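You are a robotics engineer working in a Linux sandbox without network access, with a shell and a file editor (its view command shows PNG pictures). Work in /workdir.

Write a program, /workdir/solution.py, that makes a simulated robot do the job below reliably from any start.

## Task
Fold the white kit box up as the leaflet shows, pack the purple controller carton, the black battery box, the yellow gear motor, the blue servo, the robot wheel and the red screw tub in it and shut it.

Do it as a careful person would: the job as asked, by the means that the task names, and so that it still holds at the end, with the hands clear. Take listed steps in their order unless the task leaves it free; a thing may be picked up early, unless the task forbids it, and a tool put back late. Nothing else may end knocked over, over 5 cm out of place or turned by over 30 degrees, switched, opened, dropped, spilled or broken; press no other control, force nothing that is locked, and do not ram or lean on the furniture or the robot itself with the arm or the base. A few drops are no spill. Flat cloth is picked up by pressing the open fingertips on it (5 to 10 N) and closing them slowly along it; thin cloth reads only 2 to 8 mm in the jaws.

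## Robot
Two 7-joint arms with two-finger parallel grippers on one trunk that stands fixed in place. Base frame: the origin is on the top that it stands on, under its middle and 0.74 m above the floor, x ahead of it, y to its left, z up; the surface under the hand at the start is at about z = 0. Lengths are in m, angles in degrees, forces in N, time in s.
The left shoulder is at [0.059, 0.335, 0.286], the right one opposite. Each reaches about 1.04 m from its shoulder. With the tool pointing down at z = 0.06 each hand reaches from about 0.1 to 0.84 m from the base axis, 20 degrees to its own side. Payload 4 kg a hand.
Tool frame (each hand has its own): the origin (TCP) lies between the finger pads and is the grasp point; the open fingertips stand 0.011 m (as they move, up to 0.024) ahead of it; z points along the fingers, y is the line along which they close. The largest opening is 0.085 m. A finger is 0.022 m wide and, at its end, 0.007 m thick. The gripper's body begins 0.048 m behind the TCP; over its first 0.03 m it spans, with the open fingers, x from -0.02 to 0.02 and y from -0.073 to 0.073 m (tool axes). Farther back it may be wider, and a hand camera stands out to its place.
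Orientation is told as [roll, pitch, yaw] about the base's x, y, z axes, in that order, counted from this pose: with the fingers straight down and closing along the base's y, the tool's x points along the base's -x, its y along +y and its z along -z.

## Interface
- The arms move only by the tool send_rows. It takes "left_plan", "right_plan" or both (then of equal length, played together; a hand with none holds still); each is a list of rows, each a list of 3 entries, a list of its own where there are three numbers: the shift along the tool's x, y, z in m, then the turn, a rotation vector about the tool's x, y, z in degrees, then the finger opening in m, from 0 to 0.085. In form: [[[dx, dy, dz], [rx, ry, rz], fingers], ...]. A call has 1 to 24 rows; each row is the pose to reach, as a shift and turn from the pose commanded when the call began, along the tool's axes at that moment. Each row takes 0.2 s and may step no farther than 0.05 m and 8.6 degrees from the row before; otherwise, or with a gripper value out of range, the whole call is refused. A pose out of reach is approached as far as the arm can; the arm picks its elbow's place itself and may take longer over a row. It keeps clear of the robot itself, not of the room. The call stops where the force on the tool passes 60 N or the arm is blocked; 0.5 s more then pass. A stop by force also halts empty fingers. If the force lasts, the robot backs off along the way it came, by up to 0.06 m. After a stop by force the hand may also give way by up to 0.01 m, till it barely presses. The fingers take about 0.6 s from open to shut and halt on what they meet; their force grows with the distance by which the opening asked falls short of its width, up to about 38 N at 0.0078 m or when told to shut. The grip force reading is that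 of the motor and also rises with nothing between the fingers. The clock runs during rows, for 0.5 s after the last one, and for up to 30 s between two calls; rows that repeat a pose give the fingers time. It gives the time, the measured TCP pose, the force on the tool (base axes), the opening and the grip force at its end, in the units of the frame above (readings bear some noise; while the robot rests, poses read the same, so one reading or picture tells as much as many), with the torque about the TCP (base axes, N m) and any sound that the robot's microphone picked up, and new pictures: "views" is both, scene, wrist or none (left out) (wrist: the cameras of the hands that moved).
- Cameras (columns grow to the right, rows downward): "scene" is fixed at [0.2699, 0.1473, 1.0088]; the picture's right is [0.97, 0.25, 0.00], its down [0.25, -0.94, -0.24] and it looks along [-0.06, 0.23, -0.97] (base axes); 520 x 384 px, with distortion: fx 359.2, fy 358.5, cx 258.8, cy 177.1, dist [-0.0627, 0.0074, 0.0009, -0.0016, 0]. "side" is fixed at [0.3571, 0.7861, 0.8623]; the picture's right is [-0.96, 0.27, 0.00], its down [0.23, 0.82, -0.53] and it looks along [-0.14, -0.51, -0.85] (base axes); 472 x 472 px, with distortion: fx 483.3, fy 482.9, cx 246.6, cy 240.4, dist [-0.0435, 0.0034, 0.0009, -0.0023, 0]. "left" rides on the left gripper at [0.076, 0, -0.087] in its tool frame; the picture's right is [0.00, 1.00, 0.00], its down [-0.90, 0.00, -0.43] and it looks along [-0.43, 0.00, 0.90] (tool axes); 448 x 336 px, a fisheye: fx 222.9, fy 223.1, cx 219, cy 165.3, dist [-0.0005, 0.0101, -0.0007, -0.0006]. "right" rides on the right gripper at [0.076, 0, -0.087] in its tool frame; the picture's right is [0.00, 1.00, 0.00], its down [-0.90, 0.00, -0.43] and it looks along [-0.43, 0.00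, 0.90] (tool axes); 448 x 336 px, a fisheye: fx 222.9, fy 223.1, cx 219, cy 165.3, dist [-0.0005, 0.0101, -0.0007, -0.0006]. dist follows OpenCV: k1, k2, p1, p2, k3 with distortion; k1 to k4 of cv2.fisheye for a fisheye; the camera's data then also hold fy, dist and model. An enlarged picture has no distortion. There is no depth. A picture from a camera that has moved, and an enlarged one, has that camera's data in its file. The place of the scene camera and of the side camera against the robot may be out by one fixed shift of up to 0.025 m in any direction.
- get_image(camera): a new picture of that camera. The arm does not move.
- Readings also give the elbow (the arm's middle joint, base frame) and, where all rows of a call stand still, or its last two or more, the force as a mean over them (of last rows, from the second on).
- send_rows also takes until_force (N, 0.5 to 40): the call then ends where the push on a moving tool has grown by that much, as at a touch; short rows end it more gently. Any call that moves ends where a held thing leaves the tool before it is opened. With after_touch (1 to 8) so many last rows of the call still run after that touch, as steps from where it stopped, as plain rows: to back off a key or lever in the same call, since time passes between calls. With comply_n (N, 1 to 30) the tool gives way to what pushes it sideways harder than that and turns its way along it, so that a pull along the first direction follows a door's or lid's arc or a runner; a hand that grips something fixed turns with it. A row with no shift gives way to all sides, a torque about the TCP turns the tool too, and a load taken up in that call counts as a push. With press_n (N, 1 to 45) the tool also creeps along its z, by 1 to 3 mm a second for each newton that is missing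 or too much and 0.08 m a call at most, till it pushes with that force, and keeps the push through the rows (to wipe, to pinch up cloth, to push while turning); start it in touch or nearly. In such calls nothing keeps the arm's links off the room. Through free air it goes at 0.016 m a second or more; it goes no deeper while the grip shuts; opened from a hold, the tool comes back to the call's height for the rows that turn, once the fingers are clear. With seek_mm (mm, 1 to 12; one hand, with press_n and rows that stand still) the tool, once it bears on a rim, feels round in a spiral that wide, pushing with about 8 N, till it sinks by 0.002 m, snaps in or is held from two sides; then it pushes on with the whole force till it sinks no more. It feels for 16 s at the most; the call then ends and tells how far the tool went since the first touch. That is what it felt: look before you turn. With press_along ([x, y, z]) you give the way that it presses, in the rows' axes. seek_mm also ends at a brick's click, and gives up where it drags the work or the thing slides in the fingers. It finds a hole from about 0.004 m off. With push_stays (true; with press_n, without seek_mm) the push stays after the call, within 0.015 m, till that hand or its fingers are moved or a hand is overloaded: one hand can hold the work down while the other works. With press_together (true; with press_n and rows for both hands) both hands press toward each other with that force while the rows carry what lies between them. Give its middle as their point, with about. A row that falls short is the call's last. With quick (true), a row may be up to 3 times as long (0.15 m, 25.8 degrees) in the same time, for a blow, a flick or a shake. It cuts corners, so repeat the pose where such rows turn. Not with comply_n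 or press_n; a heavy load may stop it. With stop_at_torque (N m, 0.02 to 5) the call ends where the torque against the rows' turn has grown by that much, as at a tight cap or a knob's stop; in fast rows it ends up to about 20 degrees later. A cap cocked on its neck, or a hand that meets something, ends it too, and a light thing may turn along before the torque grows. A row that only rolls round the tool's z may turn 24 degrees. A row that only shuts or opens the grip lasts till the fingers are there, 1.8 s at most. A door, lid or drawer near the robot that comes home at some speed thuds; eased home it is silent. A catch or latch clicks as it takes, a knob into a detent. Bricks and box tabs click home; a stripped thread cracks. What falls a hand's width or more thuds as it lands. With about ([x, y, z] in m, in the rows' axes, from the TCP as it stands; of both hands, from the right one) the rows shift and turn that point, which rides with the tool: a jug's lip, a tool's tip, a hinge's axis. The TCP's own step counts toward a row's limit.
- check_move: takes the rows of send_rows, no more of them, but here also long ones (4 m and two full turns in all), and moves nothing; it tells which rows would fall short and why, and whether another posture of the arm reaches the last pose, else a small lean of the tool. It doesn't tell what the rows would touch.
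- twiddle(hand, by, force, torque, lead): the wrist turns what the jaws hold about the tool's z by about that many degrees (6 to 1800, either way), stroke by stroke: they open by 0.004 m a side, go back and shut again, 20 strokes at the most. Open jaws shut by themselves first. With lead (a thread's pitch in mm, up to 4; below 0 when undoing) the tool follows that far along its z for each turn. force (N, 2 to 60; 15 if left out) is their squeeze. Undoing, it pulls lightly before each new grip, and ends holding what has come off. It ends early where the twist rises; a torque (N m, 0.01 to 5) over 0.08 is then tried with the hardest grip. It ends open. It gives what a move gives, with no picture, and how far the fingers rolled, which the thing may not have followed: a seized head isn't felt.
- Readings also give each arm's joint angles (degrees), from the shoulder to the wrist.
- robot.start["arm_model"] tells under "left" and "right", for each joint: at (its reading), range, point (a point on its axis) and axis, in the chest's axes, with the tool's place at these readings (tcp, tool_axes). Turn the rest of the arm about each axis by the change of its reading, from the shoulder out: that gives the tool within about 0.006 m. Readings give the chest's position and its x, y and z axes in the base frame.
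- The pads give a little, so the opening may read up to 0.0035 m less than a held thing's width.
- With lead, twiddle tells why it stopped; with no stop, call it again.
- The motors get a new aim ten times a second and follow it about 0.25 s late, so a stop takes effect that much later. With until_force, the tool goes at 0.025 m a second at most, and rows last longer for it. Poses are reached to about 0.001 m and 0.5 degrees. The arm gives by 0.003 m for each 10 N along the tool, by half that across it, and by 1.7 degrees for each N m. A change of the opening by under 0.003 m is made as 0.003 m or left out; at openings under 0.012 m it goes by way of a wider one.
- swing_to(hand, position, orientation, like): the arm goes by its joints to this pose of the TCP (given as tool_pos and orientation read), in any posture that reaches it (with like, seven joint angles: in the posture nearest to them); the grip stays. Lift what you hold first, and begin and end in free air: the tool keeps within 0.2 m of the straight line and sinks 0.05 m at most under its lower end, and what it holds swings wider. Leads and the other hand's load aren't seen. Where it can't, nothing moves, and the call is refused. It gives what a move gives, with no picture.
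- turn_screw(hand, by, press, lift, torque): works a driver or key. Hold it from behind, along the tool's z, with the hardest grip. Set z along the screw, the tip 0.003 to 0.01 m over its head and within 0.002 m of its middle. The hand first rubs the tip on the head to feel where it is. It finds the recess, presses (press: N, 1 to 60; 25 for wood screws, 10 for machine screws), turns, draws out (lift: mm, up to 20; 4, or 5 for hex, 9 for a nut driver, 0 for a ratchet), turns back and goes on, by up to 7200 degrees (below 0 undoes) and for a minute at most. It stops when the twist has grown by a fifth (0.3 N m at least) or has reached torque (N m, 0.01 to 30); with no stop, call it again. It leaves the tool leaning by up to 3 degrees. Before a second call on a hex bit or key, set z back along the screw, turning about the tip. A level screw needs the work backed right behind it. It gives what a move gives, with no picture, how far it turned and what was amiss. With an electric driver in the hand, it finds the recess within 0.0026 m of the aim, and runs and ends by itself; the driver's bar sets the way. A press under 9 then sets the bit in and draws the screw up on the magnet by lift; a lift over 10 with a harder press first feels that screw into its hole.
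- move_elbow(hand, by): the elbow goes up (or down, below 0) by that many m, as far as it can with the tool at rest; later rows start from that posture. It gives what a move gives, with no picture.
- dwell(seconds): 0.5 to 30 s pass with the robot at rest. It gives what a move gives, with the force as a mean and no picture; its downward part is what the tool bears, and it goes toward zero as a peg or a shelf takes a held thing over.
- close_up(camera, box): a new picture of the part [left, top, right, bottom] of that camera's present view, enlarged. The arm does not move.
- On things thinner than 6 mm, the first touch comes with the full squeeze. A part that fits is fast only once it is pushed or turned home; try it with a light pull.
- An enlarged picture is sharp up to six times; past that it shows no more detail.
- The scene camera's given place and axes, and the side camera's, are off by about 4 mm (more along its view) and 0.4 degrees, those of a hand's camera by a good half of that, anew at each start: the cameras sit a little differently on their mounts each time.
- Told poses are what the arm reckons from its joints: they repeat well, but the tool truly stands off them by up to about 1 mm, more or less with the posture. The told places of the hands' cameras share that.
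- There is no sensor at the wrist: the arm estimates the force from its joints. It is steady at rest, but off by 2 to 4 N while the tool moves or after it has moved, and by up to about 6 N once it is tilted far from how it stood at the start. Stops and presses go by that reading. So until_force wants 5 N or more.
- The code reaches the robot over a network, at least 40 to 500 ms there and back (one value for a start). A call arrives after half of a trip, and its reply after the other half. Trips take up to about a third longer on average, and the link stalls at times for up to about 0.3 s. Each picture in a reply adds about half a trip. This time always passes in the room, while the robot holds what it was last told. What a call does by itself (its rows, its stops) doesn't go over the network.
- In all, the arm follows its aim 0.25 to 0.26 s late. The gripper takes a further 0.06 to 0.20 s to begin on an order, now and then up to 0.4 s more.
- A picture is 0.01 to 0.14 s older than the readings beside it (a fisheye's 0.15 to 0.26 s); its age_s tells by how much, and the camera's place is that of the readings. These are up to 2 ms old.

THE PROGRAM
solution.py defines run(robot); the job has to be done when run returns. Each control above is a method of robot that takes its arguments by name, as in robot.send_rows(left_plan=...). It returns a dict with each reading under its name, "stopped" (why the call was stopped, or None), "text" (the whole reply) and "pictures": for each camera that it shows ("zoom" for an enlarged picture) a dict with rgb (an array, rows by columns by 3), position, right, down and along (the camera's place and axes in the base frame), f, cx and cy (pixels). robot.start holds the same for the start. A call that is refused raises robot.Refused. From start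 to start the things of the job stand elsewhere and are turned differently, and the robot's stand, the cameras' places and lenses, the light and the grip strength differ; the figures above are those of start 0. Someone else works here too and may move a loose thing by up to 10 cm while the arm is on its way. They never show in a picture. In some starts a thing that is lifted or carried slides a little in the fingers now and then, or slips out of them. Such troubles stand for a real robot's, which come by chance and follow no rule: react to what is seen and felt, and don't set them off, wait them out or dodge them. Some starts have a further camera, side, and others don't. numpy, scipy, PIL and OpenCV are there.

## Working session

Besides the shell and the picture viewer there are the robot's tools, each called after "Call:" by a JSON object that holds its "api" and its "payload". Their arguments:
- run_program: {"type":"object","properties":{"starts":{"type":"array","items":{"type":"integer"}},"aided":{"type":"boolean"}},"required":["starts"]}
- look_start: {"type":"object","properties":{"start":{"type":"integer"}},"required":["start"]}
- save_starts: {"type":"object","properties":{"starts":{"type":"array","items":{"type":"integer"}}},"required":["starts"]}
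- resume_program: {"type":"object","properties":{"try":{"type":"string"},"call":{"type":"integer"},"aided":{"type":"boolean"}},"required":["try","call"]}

Start 0 reads:
time: 0.0
left_tool_pos: [0.4232, 0.5392, 0.3258]
left_orientation: [-0.1, -0.1, 0.1]
left_wrist_force: [0.0, 0.0, 0.0]
left_ft_torque: [0.0, 0.0, 0.0]
left_width: 0.0852
left_gripper_force: 0.0
left_joint angles: [-6.2, 16.0, 32.5, 86.3, -8.8, 80.2, -140.9]
left_elbow: [0.1779, 0.349, 0.6891]
right_tool_pos: [0.3749, 0.0257, 0.2963]
right_orientation: [0.0, 0.0, 0.0]
right_wrist_force: [0.0, 0.0, 0.0]
right_ft_torque: [0.0, 0.0, 0.0]
right_width: 0.0852
right_gripper_force: 0.0
right_joint angles: [48.4, 23.5, 0.2, 78.6, -0.1, 77.9, 131.7]
right_elbow: [0.175, -0.208, 0.672]
chest position: [0.0001, -0.0001, 0.2857]
chest axes: [[1.0, -0.0002, 0.0], [0.0002, 1.0, 0.0], [0.0, 0.0, 1.0]]
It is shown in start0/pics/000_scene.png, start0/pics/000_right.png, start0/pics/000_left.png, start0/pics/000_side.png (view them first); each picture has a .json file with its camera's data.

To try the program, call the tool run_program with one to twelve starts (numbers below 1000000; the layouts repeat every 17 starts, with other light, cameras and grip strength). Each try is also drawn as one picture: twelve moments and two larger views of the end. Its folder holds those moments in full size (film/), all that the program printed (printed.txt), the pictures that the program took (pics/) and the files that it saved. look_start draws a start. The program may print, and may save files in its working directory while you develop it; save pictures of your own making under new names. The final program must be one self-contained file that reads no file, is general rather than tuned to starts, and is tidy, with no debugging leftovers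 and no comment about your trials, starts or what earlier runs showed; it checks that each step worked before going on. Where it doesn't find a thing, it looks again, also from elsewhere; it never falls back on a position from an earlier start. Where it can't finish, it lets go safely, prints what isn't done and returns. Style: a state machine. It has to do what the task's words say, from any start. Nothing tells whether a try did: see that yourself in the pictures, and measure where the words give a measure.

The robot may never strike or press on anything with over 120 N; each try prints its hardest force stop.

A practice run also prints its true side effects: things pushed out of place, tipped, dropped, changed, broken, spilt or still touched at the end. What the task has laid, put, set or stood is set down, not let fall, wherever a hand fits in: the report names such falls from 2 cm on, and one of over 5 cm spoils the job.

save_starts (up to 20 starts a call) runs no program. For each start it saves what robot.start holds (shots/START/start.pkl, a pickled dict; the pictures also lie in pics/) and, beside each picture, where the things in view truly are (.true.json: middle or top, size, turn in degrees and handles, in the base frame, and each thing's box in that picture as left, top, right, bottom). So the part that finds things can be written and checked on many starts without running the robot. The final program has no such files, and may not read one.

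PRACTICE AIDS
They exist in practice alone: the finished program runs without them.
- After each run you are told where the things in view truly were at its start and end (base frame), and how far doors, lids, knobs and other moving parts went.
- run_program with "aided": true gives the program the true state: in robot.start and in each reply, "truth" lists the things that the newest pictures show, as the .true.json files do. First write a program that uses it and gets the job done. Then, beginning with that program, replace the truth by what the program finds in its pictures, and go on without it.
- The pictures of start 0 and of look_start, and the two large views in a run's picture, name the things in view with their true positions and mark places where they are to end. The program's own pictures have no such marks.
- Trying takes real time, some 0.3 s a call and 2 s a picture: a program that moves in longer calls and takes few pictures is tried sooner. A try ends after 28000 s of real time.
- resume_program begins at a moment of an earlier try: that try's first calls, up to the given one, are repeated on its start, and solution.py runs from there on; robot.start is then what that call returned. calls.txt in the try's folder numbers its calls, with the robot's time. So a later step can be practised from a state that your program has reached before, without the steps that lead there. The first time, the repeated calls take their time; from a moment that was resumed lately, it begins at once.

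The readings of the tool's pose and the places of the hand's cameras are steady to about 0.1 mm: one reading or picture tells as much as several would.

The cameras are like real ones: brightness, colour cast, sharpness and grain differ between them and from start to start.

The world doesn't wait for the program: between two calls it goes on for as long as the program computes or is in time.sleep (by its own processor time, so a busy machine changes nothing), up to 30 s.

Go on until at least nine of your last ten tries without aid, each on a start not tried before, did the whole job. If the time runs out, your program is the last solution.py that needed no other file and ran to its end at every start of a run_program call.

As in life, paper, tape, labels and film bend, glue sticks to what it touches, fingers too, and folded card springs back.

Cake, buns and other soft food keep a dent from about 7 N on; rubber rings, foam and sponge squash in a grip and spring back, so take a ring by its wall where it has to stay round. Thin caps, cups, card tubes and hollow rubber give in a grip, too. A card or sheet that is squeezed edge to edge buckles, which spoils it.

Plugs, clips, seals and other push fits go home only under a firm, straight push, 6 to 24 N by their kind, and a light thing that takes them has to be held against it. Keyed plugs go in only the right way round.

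```bash
cd /workdir; ls -laR . | head -60; nproc; free -g; python3 -V; cat start0/pics/*.json
```

```text
.:
total 16
drwxr-xr-x  4 agent agent 4096 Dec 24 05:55 .
drwxr-xr-x 22 root  root  4096 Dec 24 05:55 ..
drwxr-xr-x  2 agent agent 4096 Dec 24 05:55 pics
drwxr-xr-x  3 agent agent 4096 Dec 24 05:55 start0

./pics:
total 8
drwxr-xr-x 2 agent agent 4096 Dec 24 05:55 .
drwxr-xr-x 4 agent agent 4096 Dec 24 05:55 ..

./start0:
total 12
drwxr-xr-x 3 agent agent 4096 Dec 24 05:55 .
drwxr-xr-x 4 agent agent 4096 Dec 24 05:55 ..
drwxr-xr-x 2 agent agent 4096 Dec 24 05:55 pics

./start0/pics:
total 1128
drwxr-xr-x 2 agent agent   4096 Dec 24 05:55 .
drwxr-xr-x 3 agent agent   4096 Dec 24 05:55 ..
-rw-r--r-- 1 agent agent    272 Jan  1  1970 000_left.json
-rw-r--r-- 1 agent agent 229992 Jan  1  1970 000_left.png
-rw-r--r-- 1 agent agent    272 Jan  1  1970 000_right.json
-rw-r--r-- 1 agent agent 272832 Jan  1  1970 000_right.png
-rw-r--r-- 1 agent agent    275 Jan  1  1970 000_scene.json
-rw-r--r-- 1 agent agent 300189 Jan  1  1970 000_scene.png
-rw-r--r-- 1 agent agent    274 Jan  1  1970 000_side.json
-rw-r--r-- 1 agent agent 317215 Jan  1  1970 000_side.png
2
               total        used        free      shared  buff/cache   available
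Mem:               3           0           3           0           0           3
Swap:              0           0           0
Python 3.13.15
{"position": [0.3464, 0.5401, 0.4129], "right": [-0.0005, 1.0, -0.001], "down": [0.9011, 0.0009, 0.4335], "along": [0.4335, -0.0007, -0.9011], "f": 222.9, "cx": 219.0, "cy": 165.3, "fy": 223.1, "dist": [-0.0005, 0.0101, -0.0007, -0.0006], "model": "fisheye", "age_s": 0.2}{"position": [0.2997, 0.0265, 0.3836], "right": [0.0009, 1.0, 0.0005], "down": [0.9022, -0.001, 0.4313], "along": [0.4313, 0.0001, -0.9022], "f": 222.9, "cx": 219.0, "cy": 165.3, "fy": 223.1, "dist": [-0.0005, 0.0101, -0.0007, -0.0006], "model": "fisheye", "age_s": 0.176}{"position": [0.2699, 0.1473, 1.0088], "right": [0.967, 0.2549, 0.0], "down": [0.2473, -0.9382, -0.2421], "along": [-0.0617, 0.2341, -0.9703], "f": 359.2, "cx": 258.8, "cy": 177.1, "fy": 358.5, "dist": [-0.0627, 0.0074, 0.0009, -0.0016, 0], "model": "radial", "age_s": 0.077}{"position": [0.3571, 0.7861, 0.8623], "right": [-0.9637, 0.2672, 0.0], "down": [0.2268, 0.8182, -0.5283], "along": [-0.1412, -0.5091, -0.849], "f": 483.3, "cx": 246.6, "cy": 240.4, "fy": 482.9, "dist": [-0.0435, 0.0034, 0.0009, -0.0023, 0], "model": "radial", "age_s": 0.1}
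```

View /workdir/start0/pics/000_scene.png

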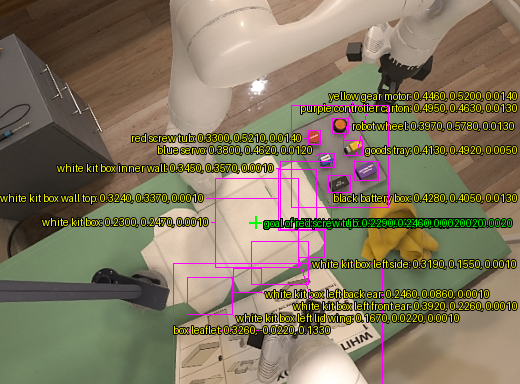

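View /workdir/start0/pics/000_side.png

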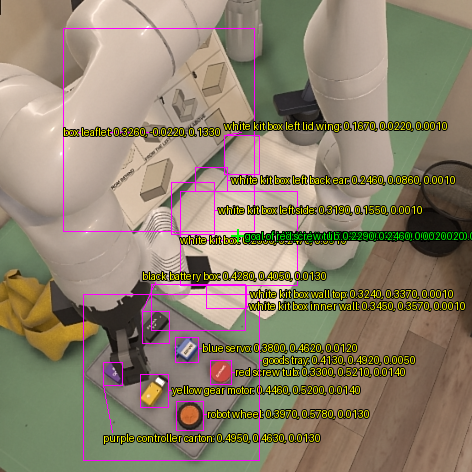

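View /workdir/start0/pics/000_left.png

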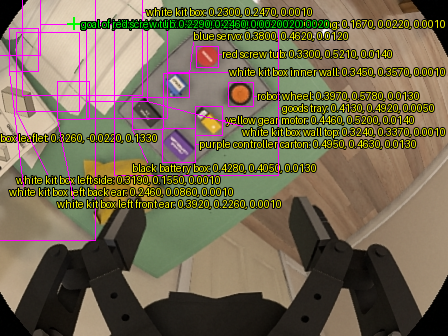

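View /workdir/start0/pics/000_right.png

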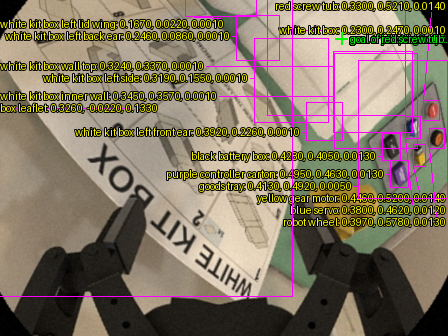

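Call:
{"api": "save_starts", "payload": {"starts": [0,1,2,3,4,5,6,7,8,9,10,11,12,13,14,15,16]}}

```text
shots/0: start.pkl, pics/000_scene.true.json, pics/000_right.true.json, pics/000_left.true.json, pics/000_side.true.json
shots/1: start.pkl, pics/000_scene.true.json, pics/000_right.true.json, pics/000_left.true.json, pics/000_side.true.json
shots/2: start.pkl, pics/000_scene.true.json, pics/000_right.true.json, pics/000_left.true.json, pics/000_side.true.json
shots/3: start.pkl, pics/000_scene.true.json, pics/000_right.true.json, pics/000_left.true.json, pics/000_side.true.json
shots/4: start.pkl, pics/000_scene.true.json, pics/000_right.true.json, pics/000_left.true.json, pics/000_side.true.json
shots/5: start.pkl, pics/000_scene.true.json, pics/000_right.true.json, pics/000_left.true.json, pics/000_side.true.json
shots/6: start.pkl, pics/000_scene.true.json, pics/000_right.true.json, pics/000_left.true.json, pics/000_side.true.json
shots/7: start.pkl, pics/000_scene.true.json, pics/000_right.true.json, pics/000_left.true.json, pics/000_side.true.json
shots/8: start.pkl, pics/000_scene.true.json, pics/000_right.true.json, pics/000_left.true.json, pics/000_side.true.json
shots/9: start.pkl, pics/000_scene.true.json, pics/000_right.true.json, pics/000_left.true.json, pics/000_side.true.json
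shots/10: start.pkl, pics/000_scene.true.json, pics/000_right.true.json, pics/000_left.true.json, pics/000_side.true.json
shots/11: start.pkl, pics/000_scene.true.json, pics/000_right.true.json, pics/000_left.true.json, pics/000_side.true.json
shots/12: start.pkl, pics/000_scene.true.json, pics/000_right.true.json, pics/000_left.true.json, pics/000_side.true.json
shots/13: start.pkl, pics/000_scene.true.json, pics/000_right.true.json, pics/000_left.true.json, pics/000_side.true.json
shots/14: start.pkl, pics/000_scene.true.json, pics/000_right.true.json, pics/000_left.true.json, pics/000_side.true.json
shots/15: start.pkl, pics/000_scene.true.json, pics/000_right.true.json, pics/000_left.true.json, pics/000_side.true.json
shots/16: start.pkl, pics/000_scene.true.json, pics/000_right.true.json, pics/000_left.true.json, pics/000_side.true.json
```

```bash
cd /workdir; ls -R . | head -80; pip list 2>/dev/null
```

```text
.:
pics
shots
start0

./pics:

./shots:
0
1
10
11
12
13
14
15
16
2
3
4
5
6
7
8
9

./shots/0:
pics
start.pkl

./shots/0/pics:
000_left.json
000_left.png
000_left.true.json
000_right.json
000_right.png
000_right.true.json
000_scene.json
000_scene.png
000_scene.true.json
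000_side.json
000_side.png
000_side.true.json

./shots/1:
pics
start.pkl

./shots/1/pics:
000_left.json
000_left.png
000_left.true.json
000_right.json
000_right.png
000_right.true.json
000_scene.json
000_scene.png
000_scene.true.json
000_side.json
000_side.png
000_side.true.json

./shots/10:
pics
start.pkl

./shots/10/pics:
000_left.json
000_left.png
000_left.true.json
000_right.json
000_right.png
000_right.true.json
000_scene.json
000_scene.png
000_scene.true.json
000_side.json
000_side.png
000_side.true.json
```

```bash
cd /workdir; mkdir -p v; python3 -c "
import pickle,cv2,numpy as np
ims=[]
for i in range(17):
    s=pickle.load(open(f'shots/{i}/start.pkl','rb'))
    im=s['pictures']['scene']['rgb'][:,:,::-1].copy()
    print(i,im.shape,list(s['pictures'].keys()),s['pictures']['left']['rgb'].shape)
    im=cv2.resize(im,(520,384))
    cv2.putText(im,str(i),(5,25),0,0.9,(0,0,255),2)
    ims.append(im)
ims.append(ims[0]*0)
cv2.imwrite('v/a.png',np.vstack([np.hstack(ims[r*3:r*3+3]) for r in range(3)]))
cv2.imwrite('v/b.png',np.vstack([np.hstack(ims[r*3:r*3+3]) for r in range(3,6)]))
"
```

```text
0 (384, 520, 3) ['scene', 'right', 'left', 'side'] (336, 448, 3)
1 (384, 520, 3) ['scene', 'right', 'left', 'side'] (336, 448, 3)
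2 (384, 520, 3) ['scene', 'right', 'left', 'side'] (336, 448, 3)
3 (384, 520, 3) ['scene', 'right', 'left', 'side'] (336, 448, 3)
4 (384, 520, 3) ['scene', 'right', 'left', 'side'] (336, 448, 3)
5 (384, 520, 3) ['scene', 'right', 'left', 'side'] (336, 448, 3)
6 (384, 520, 3) ['scene', 'right', 'left', 'side'] (336, 448, 3)
7 (384, 520, 3) ['scene', 'right', 'left', 'side'] (336, 448, 3)
8 (384, 520, 3) ['scene', 'right', 'left', 'side'] (336, 448, 3)
9 (384, 520, 3) ['scene', 'right', 'left', 'side'] (336, 448, 3)
10 (384, 520, 3) ['scene', 'right', 'left', 'side'] (336, 448, 3)
11 (384, 520, 3) ['scene', 'right', 'left', 'side'] (336, 448, 3)
12 (384, 520, 3) ['scene', 'right', 'left', 'side'] (336, 448, 3)
13 (384, 520, 3) ['scene', 'right', 'left', 'side'] (336, 448, 3)
14 (384, 520, 3) ['scene', 'right', 'left', 'side'] (336, 448, 3)
15 (384, 520, 3) ['scene', 'right', 'left', 'side'] (336, 448, 3)
16 (384, 520, 3) ['scene', 'right', 'left', 'side'] (336, 448, 3)
```

View /workdir/v/a.png

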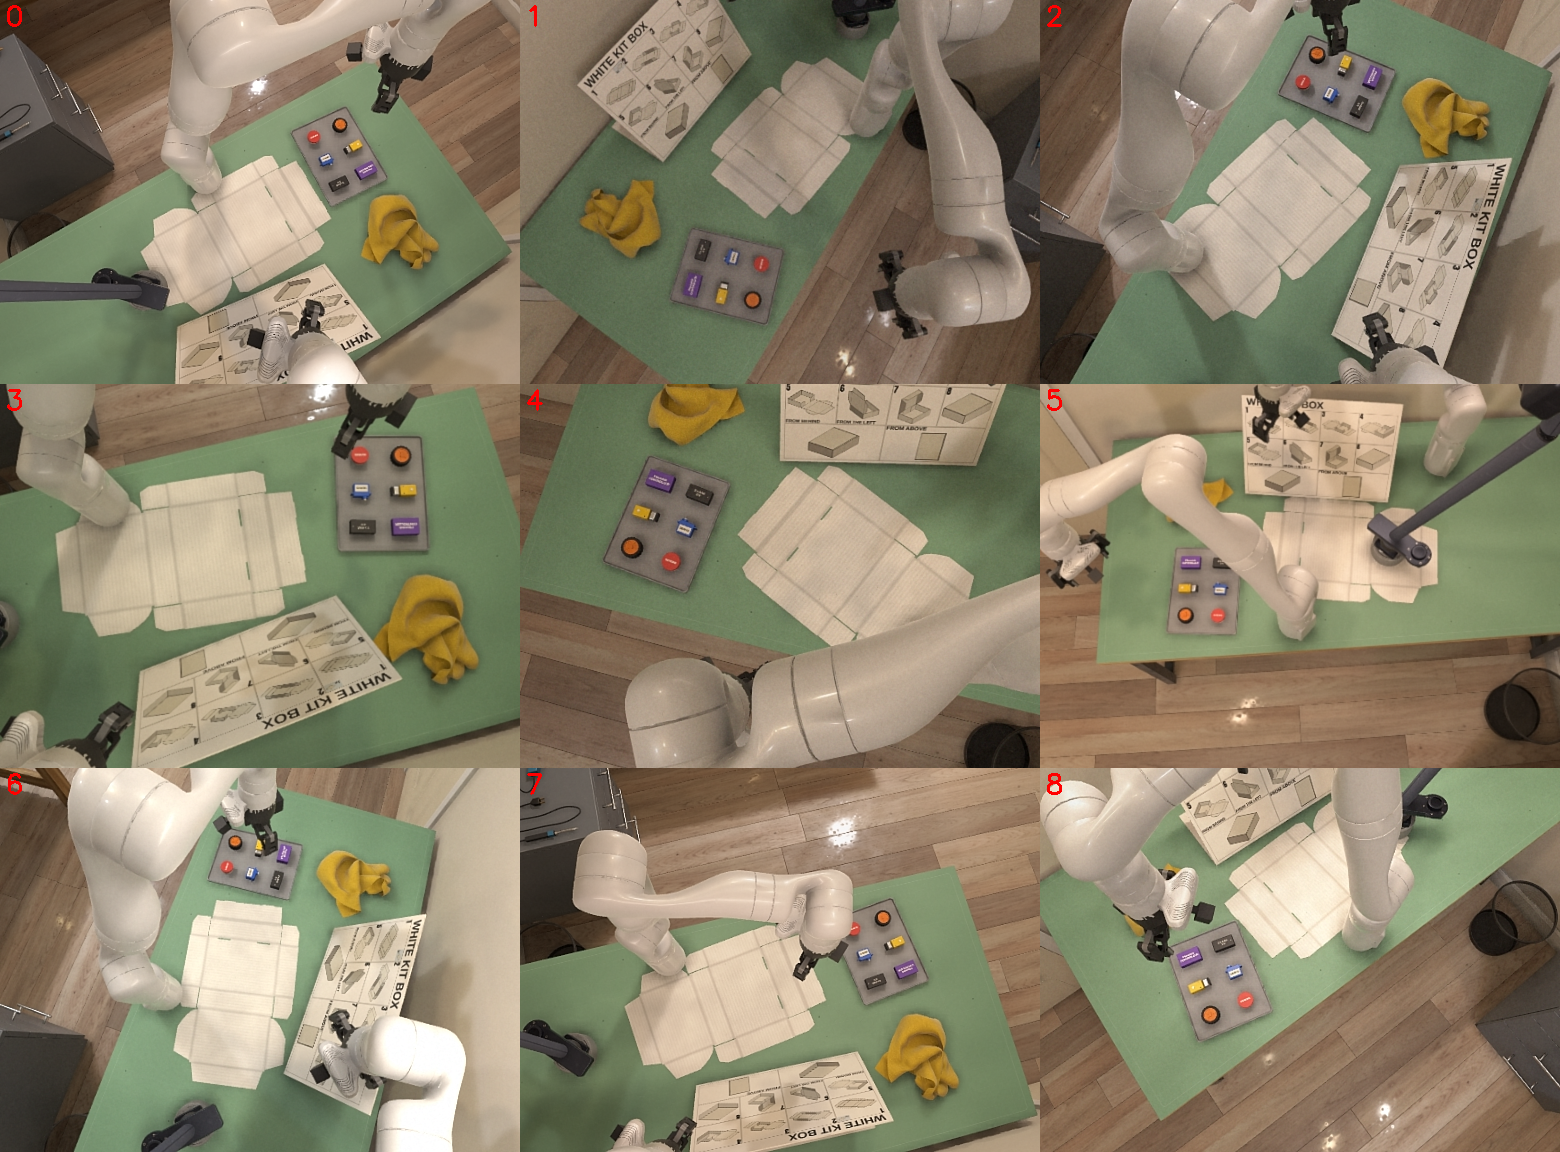

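View /workdir/v/b.png

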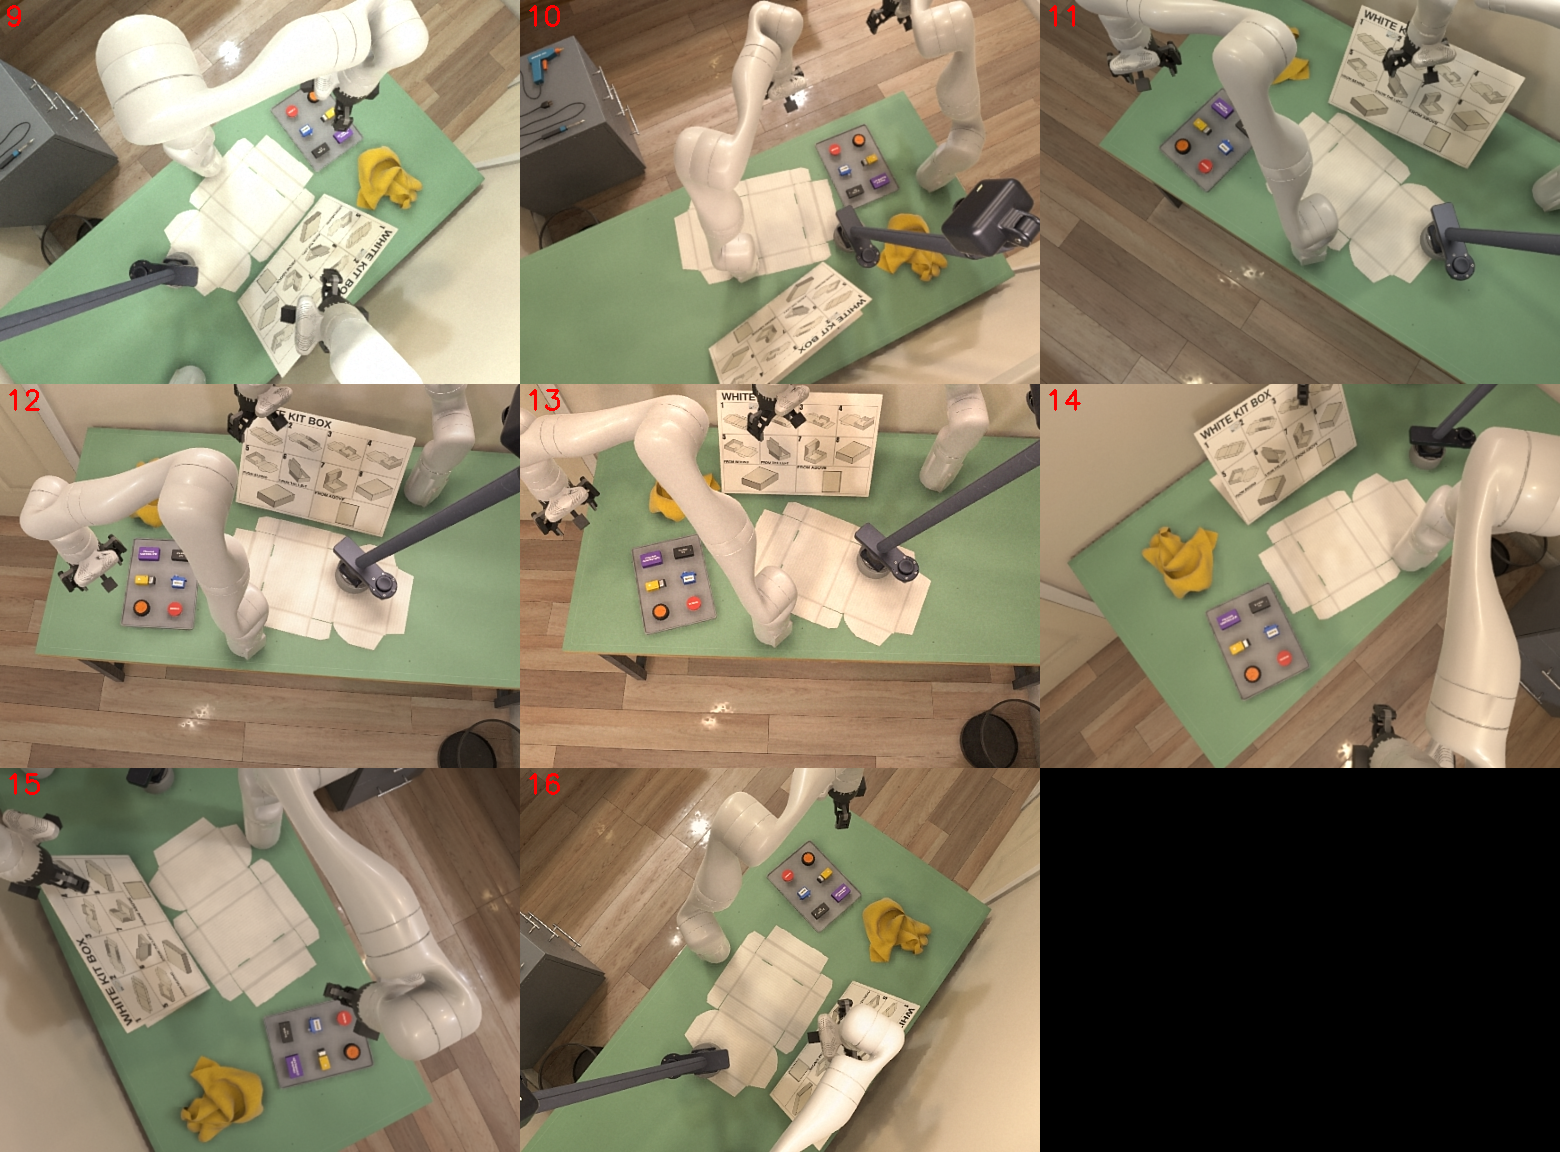

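```bash
cd /workdir; python3 -c "
import pickle,json,numpy as np
for i in range(17):
    s=pickle.load(open(f'shots/{i}/start.pkl','rb'))
    T={}
    for c in s['pictures']:
        for t in json.load(open(f'shots/{i}/pics/000_{c}.true.json'))['things']: T[t['name']]=t
    print('---',i,s['left_tool_pos'],s['right_tool_pos'],s['left_orientation'],s['right_orientation'],s['chest position'],s['pictures']['scene']['position'])
    for n,t in T.items():
        if 'size' in t and n in('white kit box','white kit box inside','box leaflet','goods tray'): print('  ',n,t.get('centre',t.get('top')),t['size'],t['yaw'])
    if i==0: print(list(T))
    print('  ',[n for n in T if 'kit box' in n])
"
```

```text
--- 0 [0.4232, 0.5392, 0.3258] [0.3749, 0.0257, 0.2963] [-0.1, -0.1, 0.1] [0.0, 0.0, 0.0] [0.0001, -0.0001, 0.2857] [0.2699 0.1473 1.0088]
   white kit box [0.23, 0.247, 0.001] [0.202, 0.149, 0.002] 134.0
   white kit box inside [0.229, 0.246, 0.002] [0.176, 0.116] 134.0
   box leaflet [0.326, -0.022, 0.133] [0.42, 0.193, 0.265] -143.0
   goods tray [0.413, 0.492, 0.005] [0.19, 0.25, 0.009] -140.0
['white kit box', 'purple controller carton', 'white kit box inside', 'black battery box', 'yellow gear motor', 'blue servo', 'robot wheel', 'red screw tub', 'box leaflet', 'goods tray', 'white kit box left side', 'white kit box left back ear', 'white kit box left front ear', 'white kit box left lid wing', 'white kit box inner wall', 'white kit box wall top']
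   ['white kit box', 'white kit box inside', 'white kit box left side', 'white kit box left back ear', 'white kit box left front ear', 'white kit box left lid wing', 'white kit box inner wall', 'white kit box wall top']
--- 1 [0.2079, 0.7817, 0.2599] [0.3709, 0.065, 0.3255] [0.0, 0.0, 0.0] [0.0, 0.0, 0.0] [0.0001, -0.0001, 0.2858] [0.421  0.7341 0.9921]
   white kit box [0.31, 0.35, 0.001] [0.202, 0.149, 0.002] 127.0
   white kit box inside [0.31, 0.349, 0.002] [0.176, 0.116] 127.0
   box leaflet [0.548, 0.109, 0.133] [0.42, 0.193, 0.265] -137.0
   ['white kit box', 'white kit box inside', 'white kit box left back ear', 'white kit box left lid wing', 'white kit box left side', 'white kit box right front ear', 'white kit box back wall', 'white kit box left front ear', 'white kit box right side']
--- 2 [0.4832, 0.6158, 0.2594] [0.3749, 0.0313, 0.2722] [0.0, 0.0, 0.0] [-0.1, 0.0, 0.0] [0.0, 0.0, 0.2858] [0.2938 0.1691 0.9686]
   white kit box [0.327, 0.381, 0.001] [0.202, 0.149, 0.002] 117.0
   white kit box inside [0.326, 0.381, 0.002] [0.176, 0.116] 117.0
   goods tray [0.535, 0.623, 0.005] [0.19, 0.25, 0.009] -133.0
   box leaflet [0.534, 0.149, 0.133] [0.42, 0.193, 0.265] -132.0
   ['white kit box', 'white kit box inside', 'white kit box right front ear', 'white kit box inner wall', 'white kit box wall top', 'white kit box front wall', 'white kit box left back ear', 'white kit box left lid wing']
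--- 3 [0.4344, 0.6145, 0.2903] [0.3751, 0.0315, 0.3246] [0.0, 0.0, 0.0] [0.1, 0.0, 0.0] [-0.0001, -0.0001, 0.2859] [0.4661 0.286  0.9997]
   white kit box [0.293, 0.362, 0.001] [0.202, 0.149, 0.002] 130.0
   white kit box inside [0.292, 0.362, 0.002] [0.176, 0.116] 130.0
   goods tray [0.533, 0.65, 0.005] [0.19, 0.25, 0.009] -148.0
   box leaflet [0.509, 0.189, 0.133] [0.42, 0.193, 0.265] -128.0
   ['white kit box', 'white kit box inside', 'white kit box inner wall', 'white kit box right front ear', 'white kit box wall top', 'white kit box front wall', 'white kit box left back ear', 'white kit box left lid wing']
--- 4 [0.1729, 0.661, 0.3201] [0.3756, 0.0239, 0.3029] [0.0, 0.0, 0.0] [0.0, 0.0, 0.0] [-0.0002, -0.0, 0.2858] [0.1897 0.5659 0.9943]
   white kit box [0.298, 0.37, 0.001] [0.202, 0.149, 0.002] 110.0
   white kit box inside [0.297, 0.369, 0.002] [0.176, 0.116] 110.0
   box leaflet [0.499, 0.135, 0.133] [0.42, 0.193, 0.265] -122.0
   ['white kit box', 'white kit box inside', 'white kit box right side', 'white kit box left side', 'white kit box right back ear', 'white kit box left back ear', 'white kit box right front ear', 'white kit box left front ear', 'white kit box left lid wing']
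--- 5 [0.4615, 0.5942, 0.2455] [0.3748, 0.0339, 0.2789] [0.0, 0.0, 0.0] [0.1, 0.0, 0.0] [0.0001, 0.0001, 0.2858] [-0.1935  0.5767  1.3707]
   white kit box [0.138, 0.11, 0.001] [0.202, 0.149, 0.002] 126.0
   white kit box inside [0.137, 0.109, 0.002] [0.176, 0.116] 126.0
   box leaflet [0.319, -0.067, 0.133] [0.42, 0.193, 0.265] -143.0
   goods tray [0.307, 0.427, 0.005] [0.19, 0.25, 0.009] -140.0
   ['white kit box', 'white kit box inside', 'white kit box left front ear', 'white kit box left side', 'white kit box inner wall', 'white kit box wall top', 'white kit box front wall']
--- 6 [0.4375, 0.5148, 0.2342] [0.3764, 0.0075, 0.2427] [0.0, 0.0, 0.0] [0.0, 0.0, 0.0] [0.0002, 0.0002, 0.2859] [0.236  0.0919 0.9788]
   white kit box [0.275, 0.306, 0.001] [0.202, 0.149, 0.002] 146.0
   white kit box inside [0.275, 0.305, 0.002] [0.176, 0.116] 146.0
   box leaflet [0.467, 0.069, 0.133] [0.42, 0.193, 0.265] -138.0
   goods tray [0.457, 0.567, 0.005] [0.19, 0.25, 0.009] -132.0
   ['white kit box', 'white kit box inside', 'white kit box inner wall', 'white kit box wall top', 'white kit box left lid wing', 'white kit box front wall', 'white kit box left back ear', 'white kit box left front ear']
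--- 7 [0.4037, 0.4788, 0.3104] [0.3763, 0.0041, 0.3376] [0.0, 0.0, -0.1] [0.0, 0.0, 0.0] [-0.0001, -0.0002, 0.2857] [0.4784 0.243  1.3721]
   white kit box [0.288, 0.365, 0.001] [0.202, 0.149, 0.002] 143.0
   white kit box inside [0.288, 0.365, 0.002] [0.176, 0.116] 143.0
   box leaflet [0.524, 0.168, 0.133] [0.42, 0.193, 0.265] -137.0
   goods tray [0.528, 0.645, 0.005] [0.19, 0.25, 0.009] -128.0
   ['white kit box', 'white kit box inside', 'white kit box inner wall', 'white kit box wall top', 'white kit box front wall', 'white kit box left front ear', 'white kit box right front ear', 'white kit box left side']
--- 8 [0.4239, 0.4628, 0.2821] [0.3747, 0.034, 0.2453] [0.2, -0.1, -0.2] [0.1, -0.1, 0.0] [0.0001, -0.0001, 0.2857] [0.184  0.6496 0.9556]
   white kit box [0.221, 0.224, 0.001] [0.202, 0.149, 0.002] 140.0
   white kit box inside [0.22, 0.223, 0.002] [0.176, 0.116] 140.0
   box leaflet [0.375, -0.018, 0.133] [0.42, 0.193, 0.265] -135.0
   goods tray [0.388, 0.498, 0.005] [0.19, 0.25, 0.009] -148.0
   ['white kit box', 'white kit box inside', 'white kit box left side', 'white kit box left back ear', 'white kit box left front ear', 'white kit box left lid wing', 'white kit box inner wall', 'white kit box wall top']
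--- 9 [0.3899, 0.441, 0.3001] [0.3764, 0.0118, 0.3178] [0.0, -0.1, -0.1] [0.0, 0.0, -0.1] [0.0, -0.0001, 0.2859] [0.2181 0.1908 1.0107]
   white kit box [0.204, 0.225, 0.001] [0.202, 0.149, 0.002] 144.0
   white kit box inside [0.203, 0.224, 0.002] [0.176, 0.116] 144.0
   box leaflet [0.382, 0.031, 0.133] [0.42, 0.193, 0.265] -125.0
   goods tray [0.393, 0.477, 0.005] [0.19, 0.25, 0.009] -141.0
   ['white kit box', 'white kit box inside', 'white kit box inner wall', 'white kit box wall top', 'white kit box left back ear', 'white kit box front wall', 'white kit box left side', 'white kit box left front ear']
--- 10 [0.3678, 0.0754, 0.3419] [0.487, -0.3435, 0.2607] [0.0, -0.1, 0.0] [0.0, -0.1, 0.0] [-0.0002, -0.0, 0.286] [-0.1301  0.31    1.3989]
   white kit box [0.141, 0.177, 0.001] [0.202, 0.149, 0.002] -12.0
   white kit box inside [0.141, 0.178, 0.002] [0.176, 0.116] -12.0
   goods tray [0.193, -0.128, 0.005] [0.19, 0.25, 0.009] 88.0
   ['white kit box', 'white kit box inside', 'white kit box right front ear', 'white kit box right side', 'white kit box right back ear', 'white kit box front wall', 'white kit box wall top', 'white kit box inner wall', 'white kit box right lid wing']
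--- 11 [0.449, 0.6036, 0.3078] [0.3758, 0.0197, 0.2435] [0.0, 0.0, -0.1] [0.0, 0.0, -0.1] [-0.0001, 0.0, 0.2857] [-0.1834  0.4097  1.3238]
   white kit box [0.219, 0.214, 0.001] [0.202, 0.149, 0.002] 124.0
   white kit box inside [0.218, 0.213, 0.002] [0.176, 0.116] 124.0
   box leaflet [0.381, -0.032, 0.133] [0.42, 0.193, 0.265] -130.0
   goods tray [0.402, 0.517, 0.005] [0.19, 0.25, 0.009] -144.0
   ['white kit box', 'white kit box inside', 'white kit box left side', 'white kit box left front ear', 'white kit box left back ear', 'white kit box left lid wing', 'white kit box front wall', 'white kit box wall top']
--- 12 [0.3326, 0.5062, 0.2411] [0.3756, 0.0201, 0.288] [0.0, 0.0, 0.0] [0.0, 0.0, 0.0] [-0.0, -0.0, 0.286] [-0.2009  0.4899  1.3128]
   white kit box [0.108, 0.122, 0.001] [0.202, 0.149, 0.002] 124.0
   white kit box inside [0.107, 0.121, 0.002] [0.176, 0.116] 124.0
   goods tray [0.32, 0.397, 0.005] [0.19, 0.25, 0.009] -134.0
   box leaflet [0.257, -0.102, 0.133] [0.42, 0.193, 0.265] -146.0
   ['white kit box', 'white kit box inside', 'white kit box left front ear', 'white kit box left side', 'white kit box inner wall', 'white kit box wall top', 'white kit box front wall', 'white kit box right front ear']
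--- 13 [0.4969, 0.5243, 0.2624] [0.3755, 0.0253, 0.26] [0.0, 0.0, 0.0] [-0.1, 0.0, -0.1] [0.0002, -0.0, 0.2858] [-0.1812  0.5539  1.3188]
   white kit box [0.116, 0.126, 0.001] [0.202, 0.149, 0.002] 113.0
   white kit box inside [0.115, 0.125, 0.002] [0.176, 0.116] 113.0
   box leaflet [0.365, -0.054, 0.133] [0.42, 0.193, 0.265] -135.0
   goods tray [0.328, 0.437, 0.005] [0.19, 0.25, 0.009] -119.0
   ['white kit box', 'white kit box inside', 'white kit box left front ear', 'white kit box inner wall', 'white kit box wall top', 'white kit box left side', 'white kit box front wall']
--- 14 [0.2084, 0.7816, 0.2764] [0.3752, 0.0218, 0.2832] [0.0, 0.0, 0.0] [0.0, 0.0, 0.0] [-0.0001, 0.0, 0.2858] [0.3408 0.6713 0.9718]
   white kit box [0.274, 0.33, 0.001] [0.202, 0.149, 0.002] 124.0
   white kit box inside [0.273, 0.33, 0.002] [0.176, 0.116] 124.0
   box leaflet [0.43, 0.055, 0.133] [0.42, 0.193, 0.265] -137.0
   goods tray [0.462, 0.584, 0.005] [0.19, 0.25, 0.009] -150.0
   ['white kit box', 'white kit box inside', 'white kit box left back ear', 'white kit box left side', 'white kit box left lid wing', 'white kit box left front ear', 'white kit box right front ear', 'white kit box back wall']
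--- 15 [0.4143, 0.6353, 0.2981] [0.3759, 0.0175, 0.2821] [0.0, 0.0, 0.0] [0.1, 0.0, 0.0] [0.0001, 0.0002, 0.2857] [0.4262 0.4532 1.0495]
   white kit box [0.321, 0.37, 0.001] [0.202, 0.149, 0.002] 144.0
   white kit box inside [0.32, 0.369, 0.002] [0.176, 0.116] 144.0
   box leaflet [0.44, 0.11, 0.133] [0.42, 0.193, 0.265] -129.0
   goods tray [0.539, 0.642, 0.005] [0.19, 0.25, 0.009] -148.0
   ['white kit box', 'white kit box inside', 'white kit box left lid wing', 'white kit box inner wall', 'white kit box wall top', 'white kit box left back ear', 'white kit box right front ear', 'white kit box front wall']
--- 16 [0.4438, 0.5936, 0.3016] [0.3741, 0.032, 0.2933] [0.0, -0.1, 0.0] [0.0, 0.1, -0.1] [-0.0001, -0.0001, 0.2858] [0.2056 0.0589 1.3868]
   white kit box [0.209, 0.176, 0.001] [0.202, 0.149, 0.002] 139.0
   white kit box inside [0.208, 0.175, 0.002] [0.176, 0.116] 139.0
   box leaflet [0.384, -0.043, 0.133] [0.42, 0.193, 0.265] -135.0
   goods tray [0.392, 0.49, 0.005] [0.19, 0.25, 0.009] -146.0
   ['white kit box', 'white kit box inside', 'white kit box left side', 'white kit box left back ear', 'white kit box left front ear', 'white kit box left lid wing', 'white kit box back wall', 'white kit box front wall']
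```

```bash
cd /workdir; cat > solution.py <<'E'
import numpy as np, cv2
def save(n,r):
    cv2.imwrite(n+'.png', r['pictures']['zoom']['rgb'][:,:,::-1])
def run(robot):
    print(robot.start.get('truth'))
    print([a for a in dir(robot)])
    r=robot.close_up(camera='scene',box=[190,0,360,120]); save('l0',r); print(r['text']); print({k:v for k,v in r['pictures']['zoom'].items() if k!='rgb'}, r['pictures']['zoom']['rgb'].shape)
    r=robot.close_up(camera='scene',box=[195,20,280,85]); save('l1',r)
    r=robot.close_up(camera='scene',box=[275,20,360,85]); save('l2',r)
    r=robot.close_up(camera='scene',box=[220,100,430,280]); save('b0',r)
    r=robot.get_image(camera='right')
    r=robot.get_image(camera='side')
E
```

```text
(no output)
```

Call:
{"api": "run_program", "payload": {"starts": [13], "aided": true}}

```text
start 13: the program ran to its end; ended at 3 s after 6 calls; force stops 0; side effects: none; picture: runs/002_start13/film.png
truly, at the start (base frame, m): white kit box middle [0.116, 0.126, 0.001], turned 113.0 degrees; purple controller carton middle [0.416, 0.439, 0.013], turned -118.0 degrees; white kit box inside top [0.115, 0.125, 0.002], turned 113.0 degrees; black battery box middle [0.373, 0.362, 0.013], turned -121.0 degrees; yellow gear motor middle [0.35, 0.476, 0.014], turned -117.0 degrees; blue servo middle [0.308, 0.398, 0.012], turned -120.0 degrees; robot wheel middle [0.283, 0.513, 0.013], turned -116.0 degrees; red screw tub middle [0.24, 0.436, 0.014], turned -119.0 degrees; box leaflet middle [0.365, -0.054, 0.133], turned -135.0 degrees; white kit box left front ear middle [0.259, 0.048, 0.001], turned to -0.0 degrees (shut 90.0, open 0.0); goods tray middle [0.328, 0.437, 0.005], turned -119.0 degrees; white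 kit box inner wall middle [0.263, 0.187, 0.001], turned to -0.0 degrees (shut 90.0, open 0.0); white kit box wall top middle [0.236, 0.176, 0.001], turned to -0.0 degrees (shut 90.0, open 0.0); white kit box left side middle [0.166, 0.008, 0.001], turned to 0.0 degrees (shut 90.0, open 0.0); white kit box front wall middle [0.21, 0.165, 0.001], turned to -0.0 degrees (shut 90.0, open 0.0); yellow polishing cloth middle [0.554, 0.238, 0.018], its own corners [[0.592, 0.172, 0.001], [0.662, 0.221, 0.007], [0.478, 0.282, 0.001], [0.459, 0.156, 0.001]], 29% lying open
truly, at the end (base frame, m): white kit box middle [0.116, 0.126, 0.001], turned 113.0 degrees; purple controller carton middle [0.416, 0.439, 0.013], turned -118.0 degrees; white kit box inside top [0.115, 0.125, 0.002], turned 113.0 degrees; black battery box middle [0.373, 0.362, 0.013], turned -121.0 degrees; yellow gear motor middle [0.35, 0.476, 0.014], turned -117.0 degrees; blue servo middle [0.308, 0.398, 0.012], turned -120.0 degrees; robot wheel middle [0.283, 0.513, 0.013], turned -116.0 degrees; red screw tub middle [0.24, 0.436, 0.014], turned -119.0 degrees; box leaflet middle [0.365, -0.054, 0.133], turned -135.0 degrees; white kit box left front ear middle [0.259, 0.048, 0.001], turned to -0.0 degrees (shut 90.0, open 0.0); goods tray middle [0.328, 0.437, 0.005], turned -119.0 degrees; white kit box inner wall middle [0.263, 0.187, 0.001], turned to -0.0 degrees (shut 90.0, open 0.0); white kit box wall top middle [0.236, 0.176, 0.001], turned to -0.0 degrees (shut 90.0, open 0.0); white kit box left side middle [0.166, 0.008, 0.001], turned to 0.0 degrees (shut 90.0, open 0.0); white kit box front wall middle [0.21, 0.165, 0.001], turned to -0.0 degrees (shut 90.0, open 0.0); yellow polishing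 cloth middle [0.554, 0.238, 0.018], its own corners [[0.592, 0.172, 0.001], [0.662, 0.221, 0.007], [0.478, 0.282, 0.001], [0.459, 0.156, 0.001]], 29% lying open
truly, parts that move: white kit box left front ear turns from 90 (shut) to 0 (open) degrees: -0 at the start, -0 to -0 on the way, -0 at the end; white kit box inner wall turns from 90 (shut) to 0 (open) degrees: -0 at the start, -0 to -0 on the way, -0 at the end; white kit box wall top turns from 90 (shut) to 0 (open) degrees: -0 at the start, -0 to -0 on the way, -0 at the end; white kit box left side turns from 90 (shut) to 0 (open) degrees: 0 at the start, 0 to 0 on the way, 0 at the end; white kit box front wall turns from 90 (shut) to 0 (open) degrees: -0 at the start, -0 to -0 on the way, -0 at the end
d screw tub', 'centre': [0.24, 0.436, 0.014], 'size': [0.037, 0.036, 0.019], 'yaw': -119.0, 'tilt': 0, 'foot_top_z': [0.004, 0.023]}, {'name': 'box leaflet', 'centre': [0.365, -0.054, 0.133], 'size': [0.42, 0.193, 0.265], 'yaw': -135.0, 'tilt': 0, 'foot_top_z': [0.0, 0.265]}, {'name': 'white kit box left front ear', 'centre': [0.259, 0.048, 0.001], 'handles': [[0.276, 0.066, 0.001]], 'moves': 'turns', 'axis': [0.39, -0.92, 0.0], 'pivot': [0.233, 0.036, 0.001], 'now': -0.0, 'shut_open': [90.0, 0.0]}, {'name': 'goods tray', 'centre': [0.328, 0.437, 0.005], 'size': [0.19, 0.25, 0.009], 'yaw': -119.0, 'tilt': 0, 'foot_top_z': [0.0, 0.009]}, {'name': 'white kit box inner wall', 'centre': [0.263, 0.187, 0.001], 'handles': [[0.28, 0.194, 0.001]], 'moves': 'turns', 'axis': [0.39, -0.92, 0.0], 'pivot': [0.239, 0.177, 0.001], 'now': -0.0, 'shut_open': [90.0, 0.0]}, {'name': 'white kit box wall top', 'centre': [0.236, 0.176, 0.001], 'moves': 'turns', 'axis': [0.39, -0.92, 0.0], 'pivot': [0.234, 0.175, 0.001], 'now':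 -0.0, 'shut_open': [90.0, 0.0]}, {'name': 'white kit box left side', 'centre': [0.166, 0.008, 0.001], 'moves': 'turns', 'axis': [-0.92, -0.39, 0.0], 'pivot': [0.156, 0.033, 0.001], 'now': 0.0, 'shut_open': [90.0, 0.0]}, {'name': 'white kit box front wall', 'centre': [0.21, 0.165, 0.001], 'moves': 'turns', 'axis': [0.39, -0.92, 0.0], 'pivot': [0.185, 0.155, 0.001], 'now': -0.0, 'shut_open': [90.0, 0.0]}, {'name': 'yellow polishing cloth', 'centre': [0.554, 0.238, 0.018], 'corners': [[0.467, 0.32, 0.016], [0.459, 0.156, 0.001], [0.642, 0.183, 0.003], [0.649, 0.244, 0.014]], 'top_z': 0.063, 'own_corners': [[0.592, 0.172, 0.001], [0.662, 0.221, 0.007], [0.478, 0.282, 0.001], [0.459, 0.156, 0.001]], 'lies_open': 0.29}]
['Refused', '__class__', '__delattr__', '__dict__', '__dir__', '__doc__', '__eq__', '__firstlineno__', '__format__', '__ge__', '__getattr__', '__getattribute__', '__getstate__', '__gt__', '__hash__', '__init__', '__init_subclass__', '__le__', '__lt__', '__module__', '__ne__', '__new__', '__reduce__', '__reduce_ex__', '__repr__', '__setattr__', '__sizeof__', '__static_attributes__', '__str__', '__subclasshook__', '__weakref__', '_answer', '_n', 'start']
3.03 times; it has an f, cx and cy of its own
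{'position': array([-0.1812,  0.5539,  1.3188]), 'right': array([-0.6879, -0.7259,  0.    ]), 'down': array([-0.6742,  0.6389, -0.3704]), 'along': array([ 0.2688, -0.2548, -0.9289]), 'f': 1569.8, 'cx': 209.7, 'cy': 550.9, 'age_s': 0.082} (385, 520, 3)
```

```bash
cd /workdir; ls -R runs/002_start13; python3 -c "
import cv2,numpy as np
d='runs/002_start13/'
ims=[cv2.imread(d+n+'.png') for n in ['l0','l1','l2','b0']]
H=max(i.shape[0] for i in ims);W=max(i.shape[1] for i in ims)
ims=[cv2.copyMakeBorder(i,0,H-i.shape[0],0,W-i.shape[1],0) for i in ims]
cv2.imwrite('v/a.png',cv2.resize(np.vstack([np.hstack(ims[:2]),np.hstack(ims[2:])]),None,fx=1.4,fy=1.4,interpolation=cv2.INTER_CUBIC))
"
```

```text
runs/002_start13:
b0.png
calls.txt
film
film.png
l0.png
l1.png
l2.png
pics
printed.txt
solution.py

runs/002_start13/film:
00_0s.png
01_0s.png
02_0s.png
03_0s.png
04_0s.png
05_0s.png
06_3s.png
07_3s.png
08_3s.png
09_3s.png
10_3s.png
11_3s.png

runs/002_start13/pics:
000_left.json
000_left.png
000_right.json
000_right.png
000_scene.json
000_scene.png
000_side.json
000_side.png
001_zoom.json
001_zoom.png
002_zoom.json
002_zoom.png
003_zoom.json
003_zoom.png
004_zoom.json
004_zoom.png
005_right.json
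005_right.png
006_side.json
006_side.png
```

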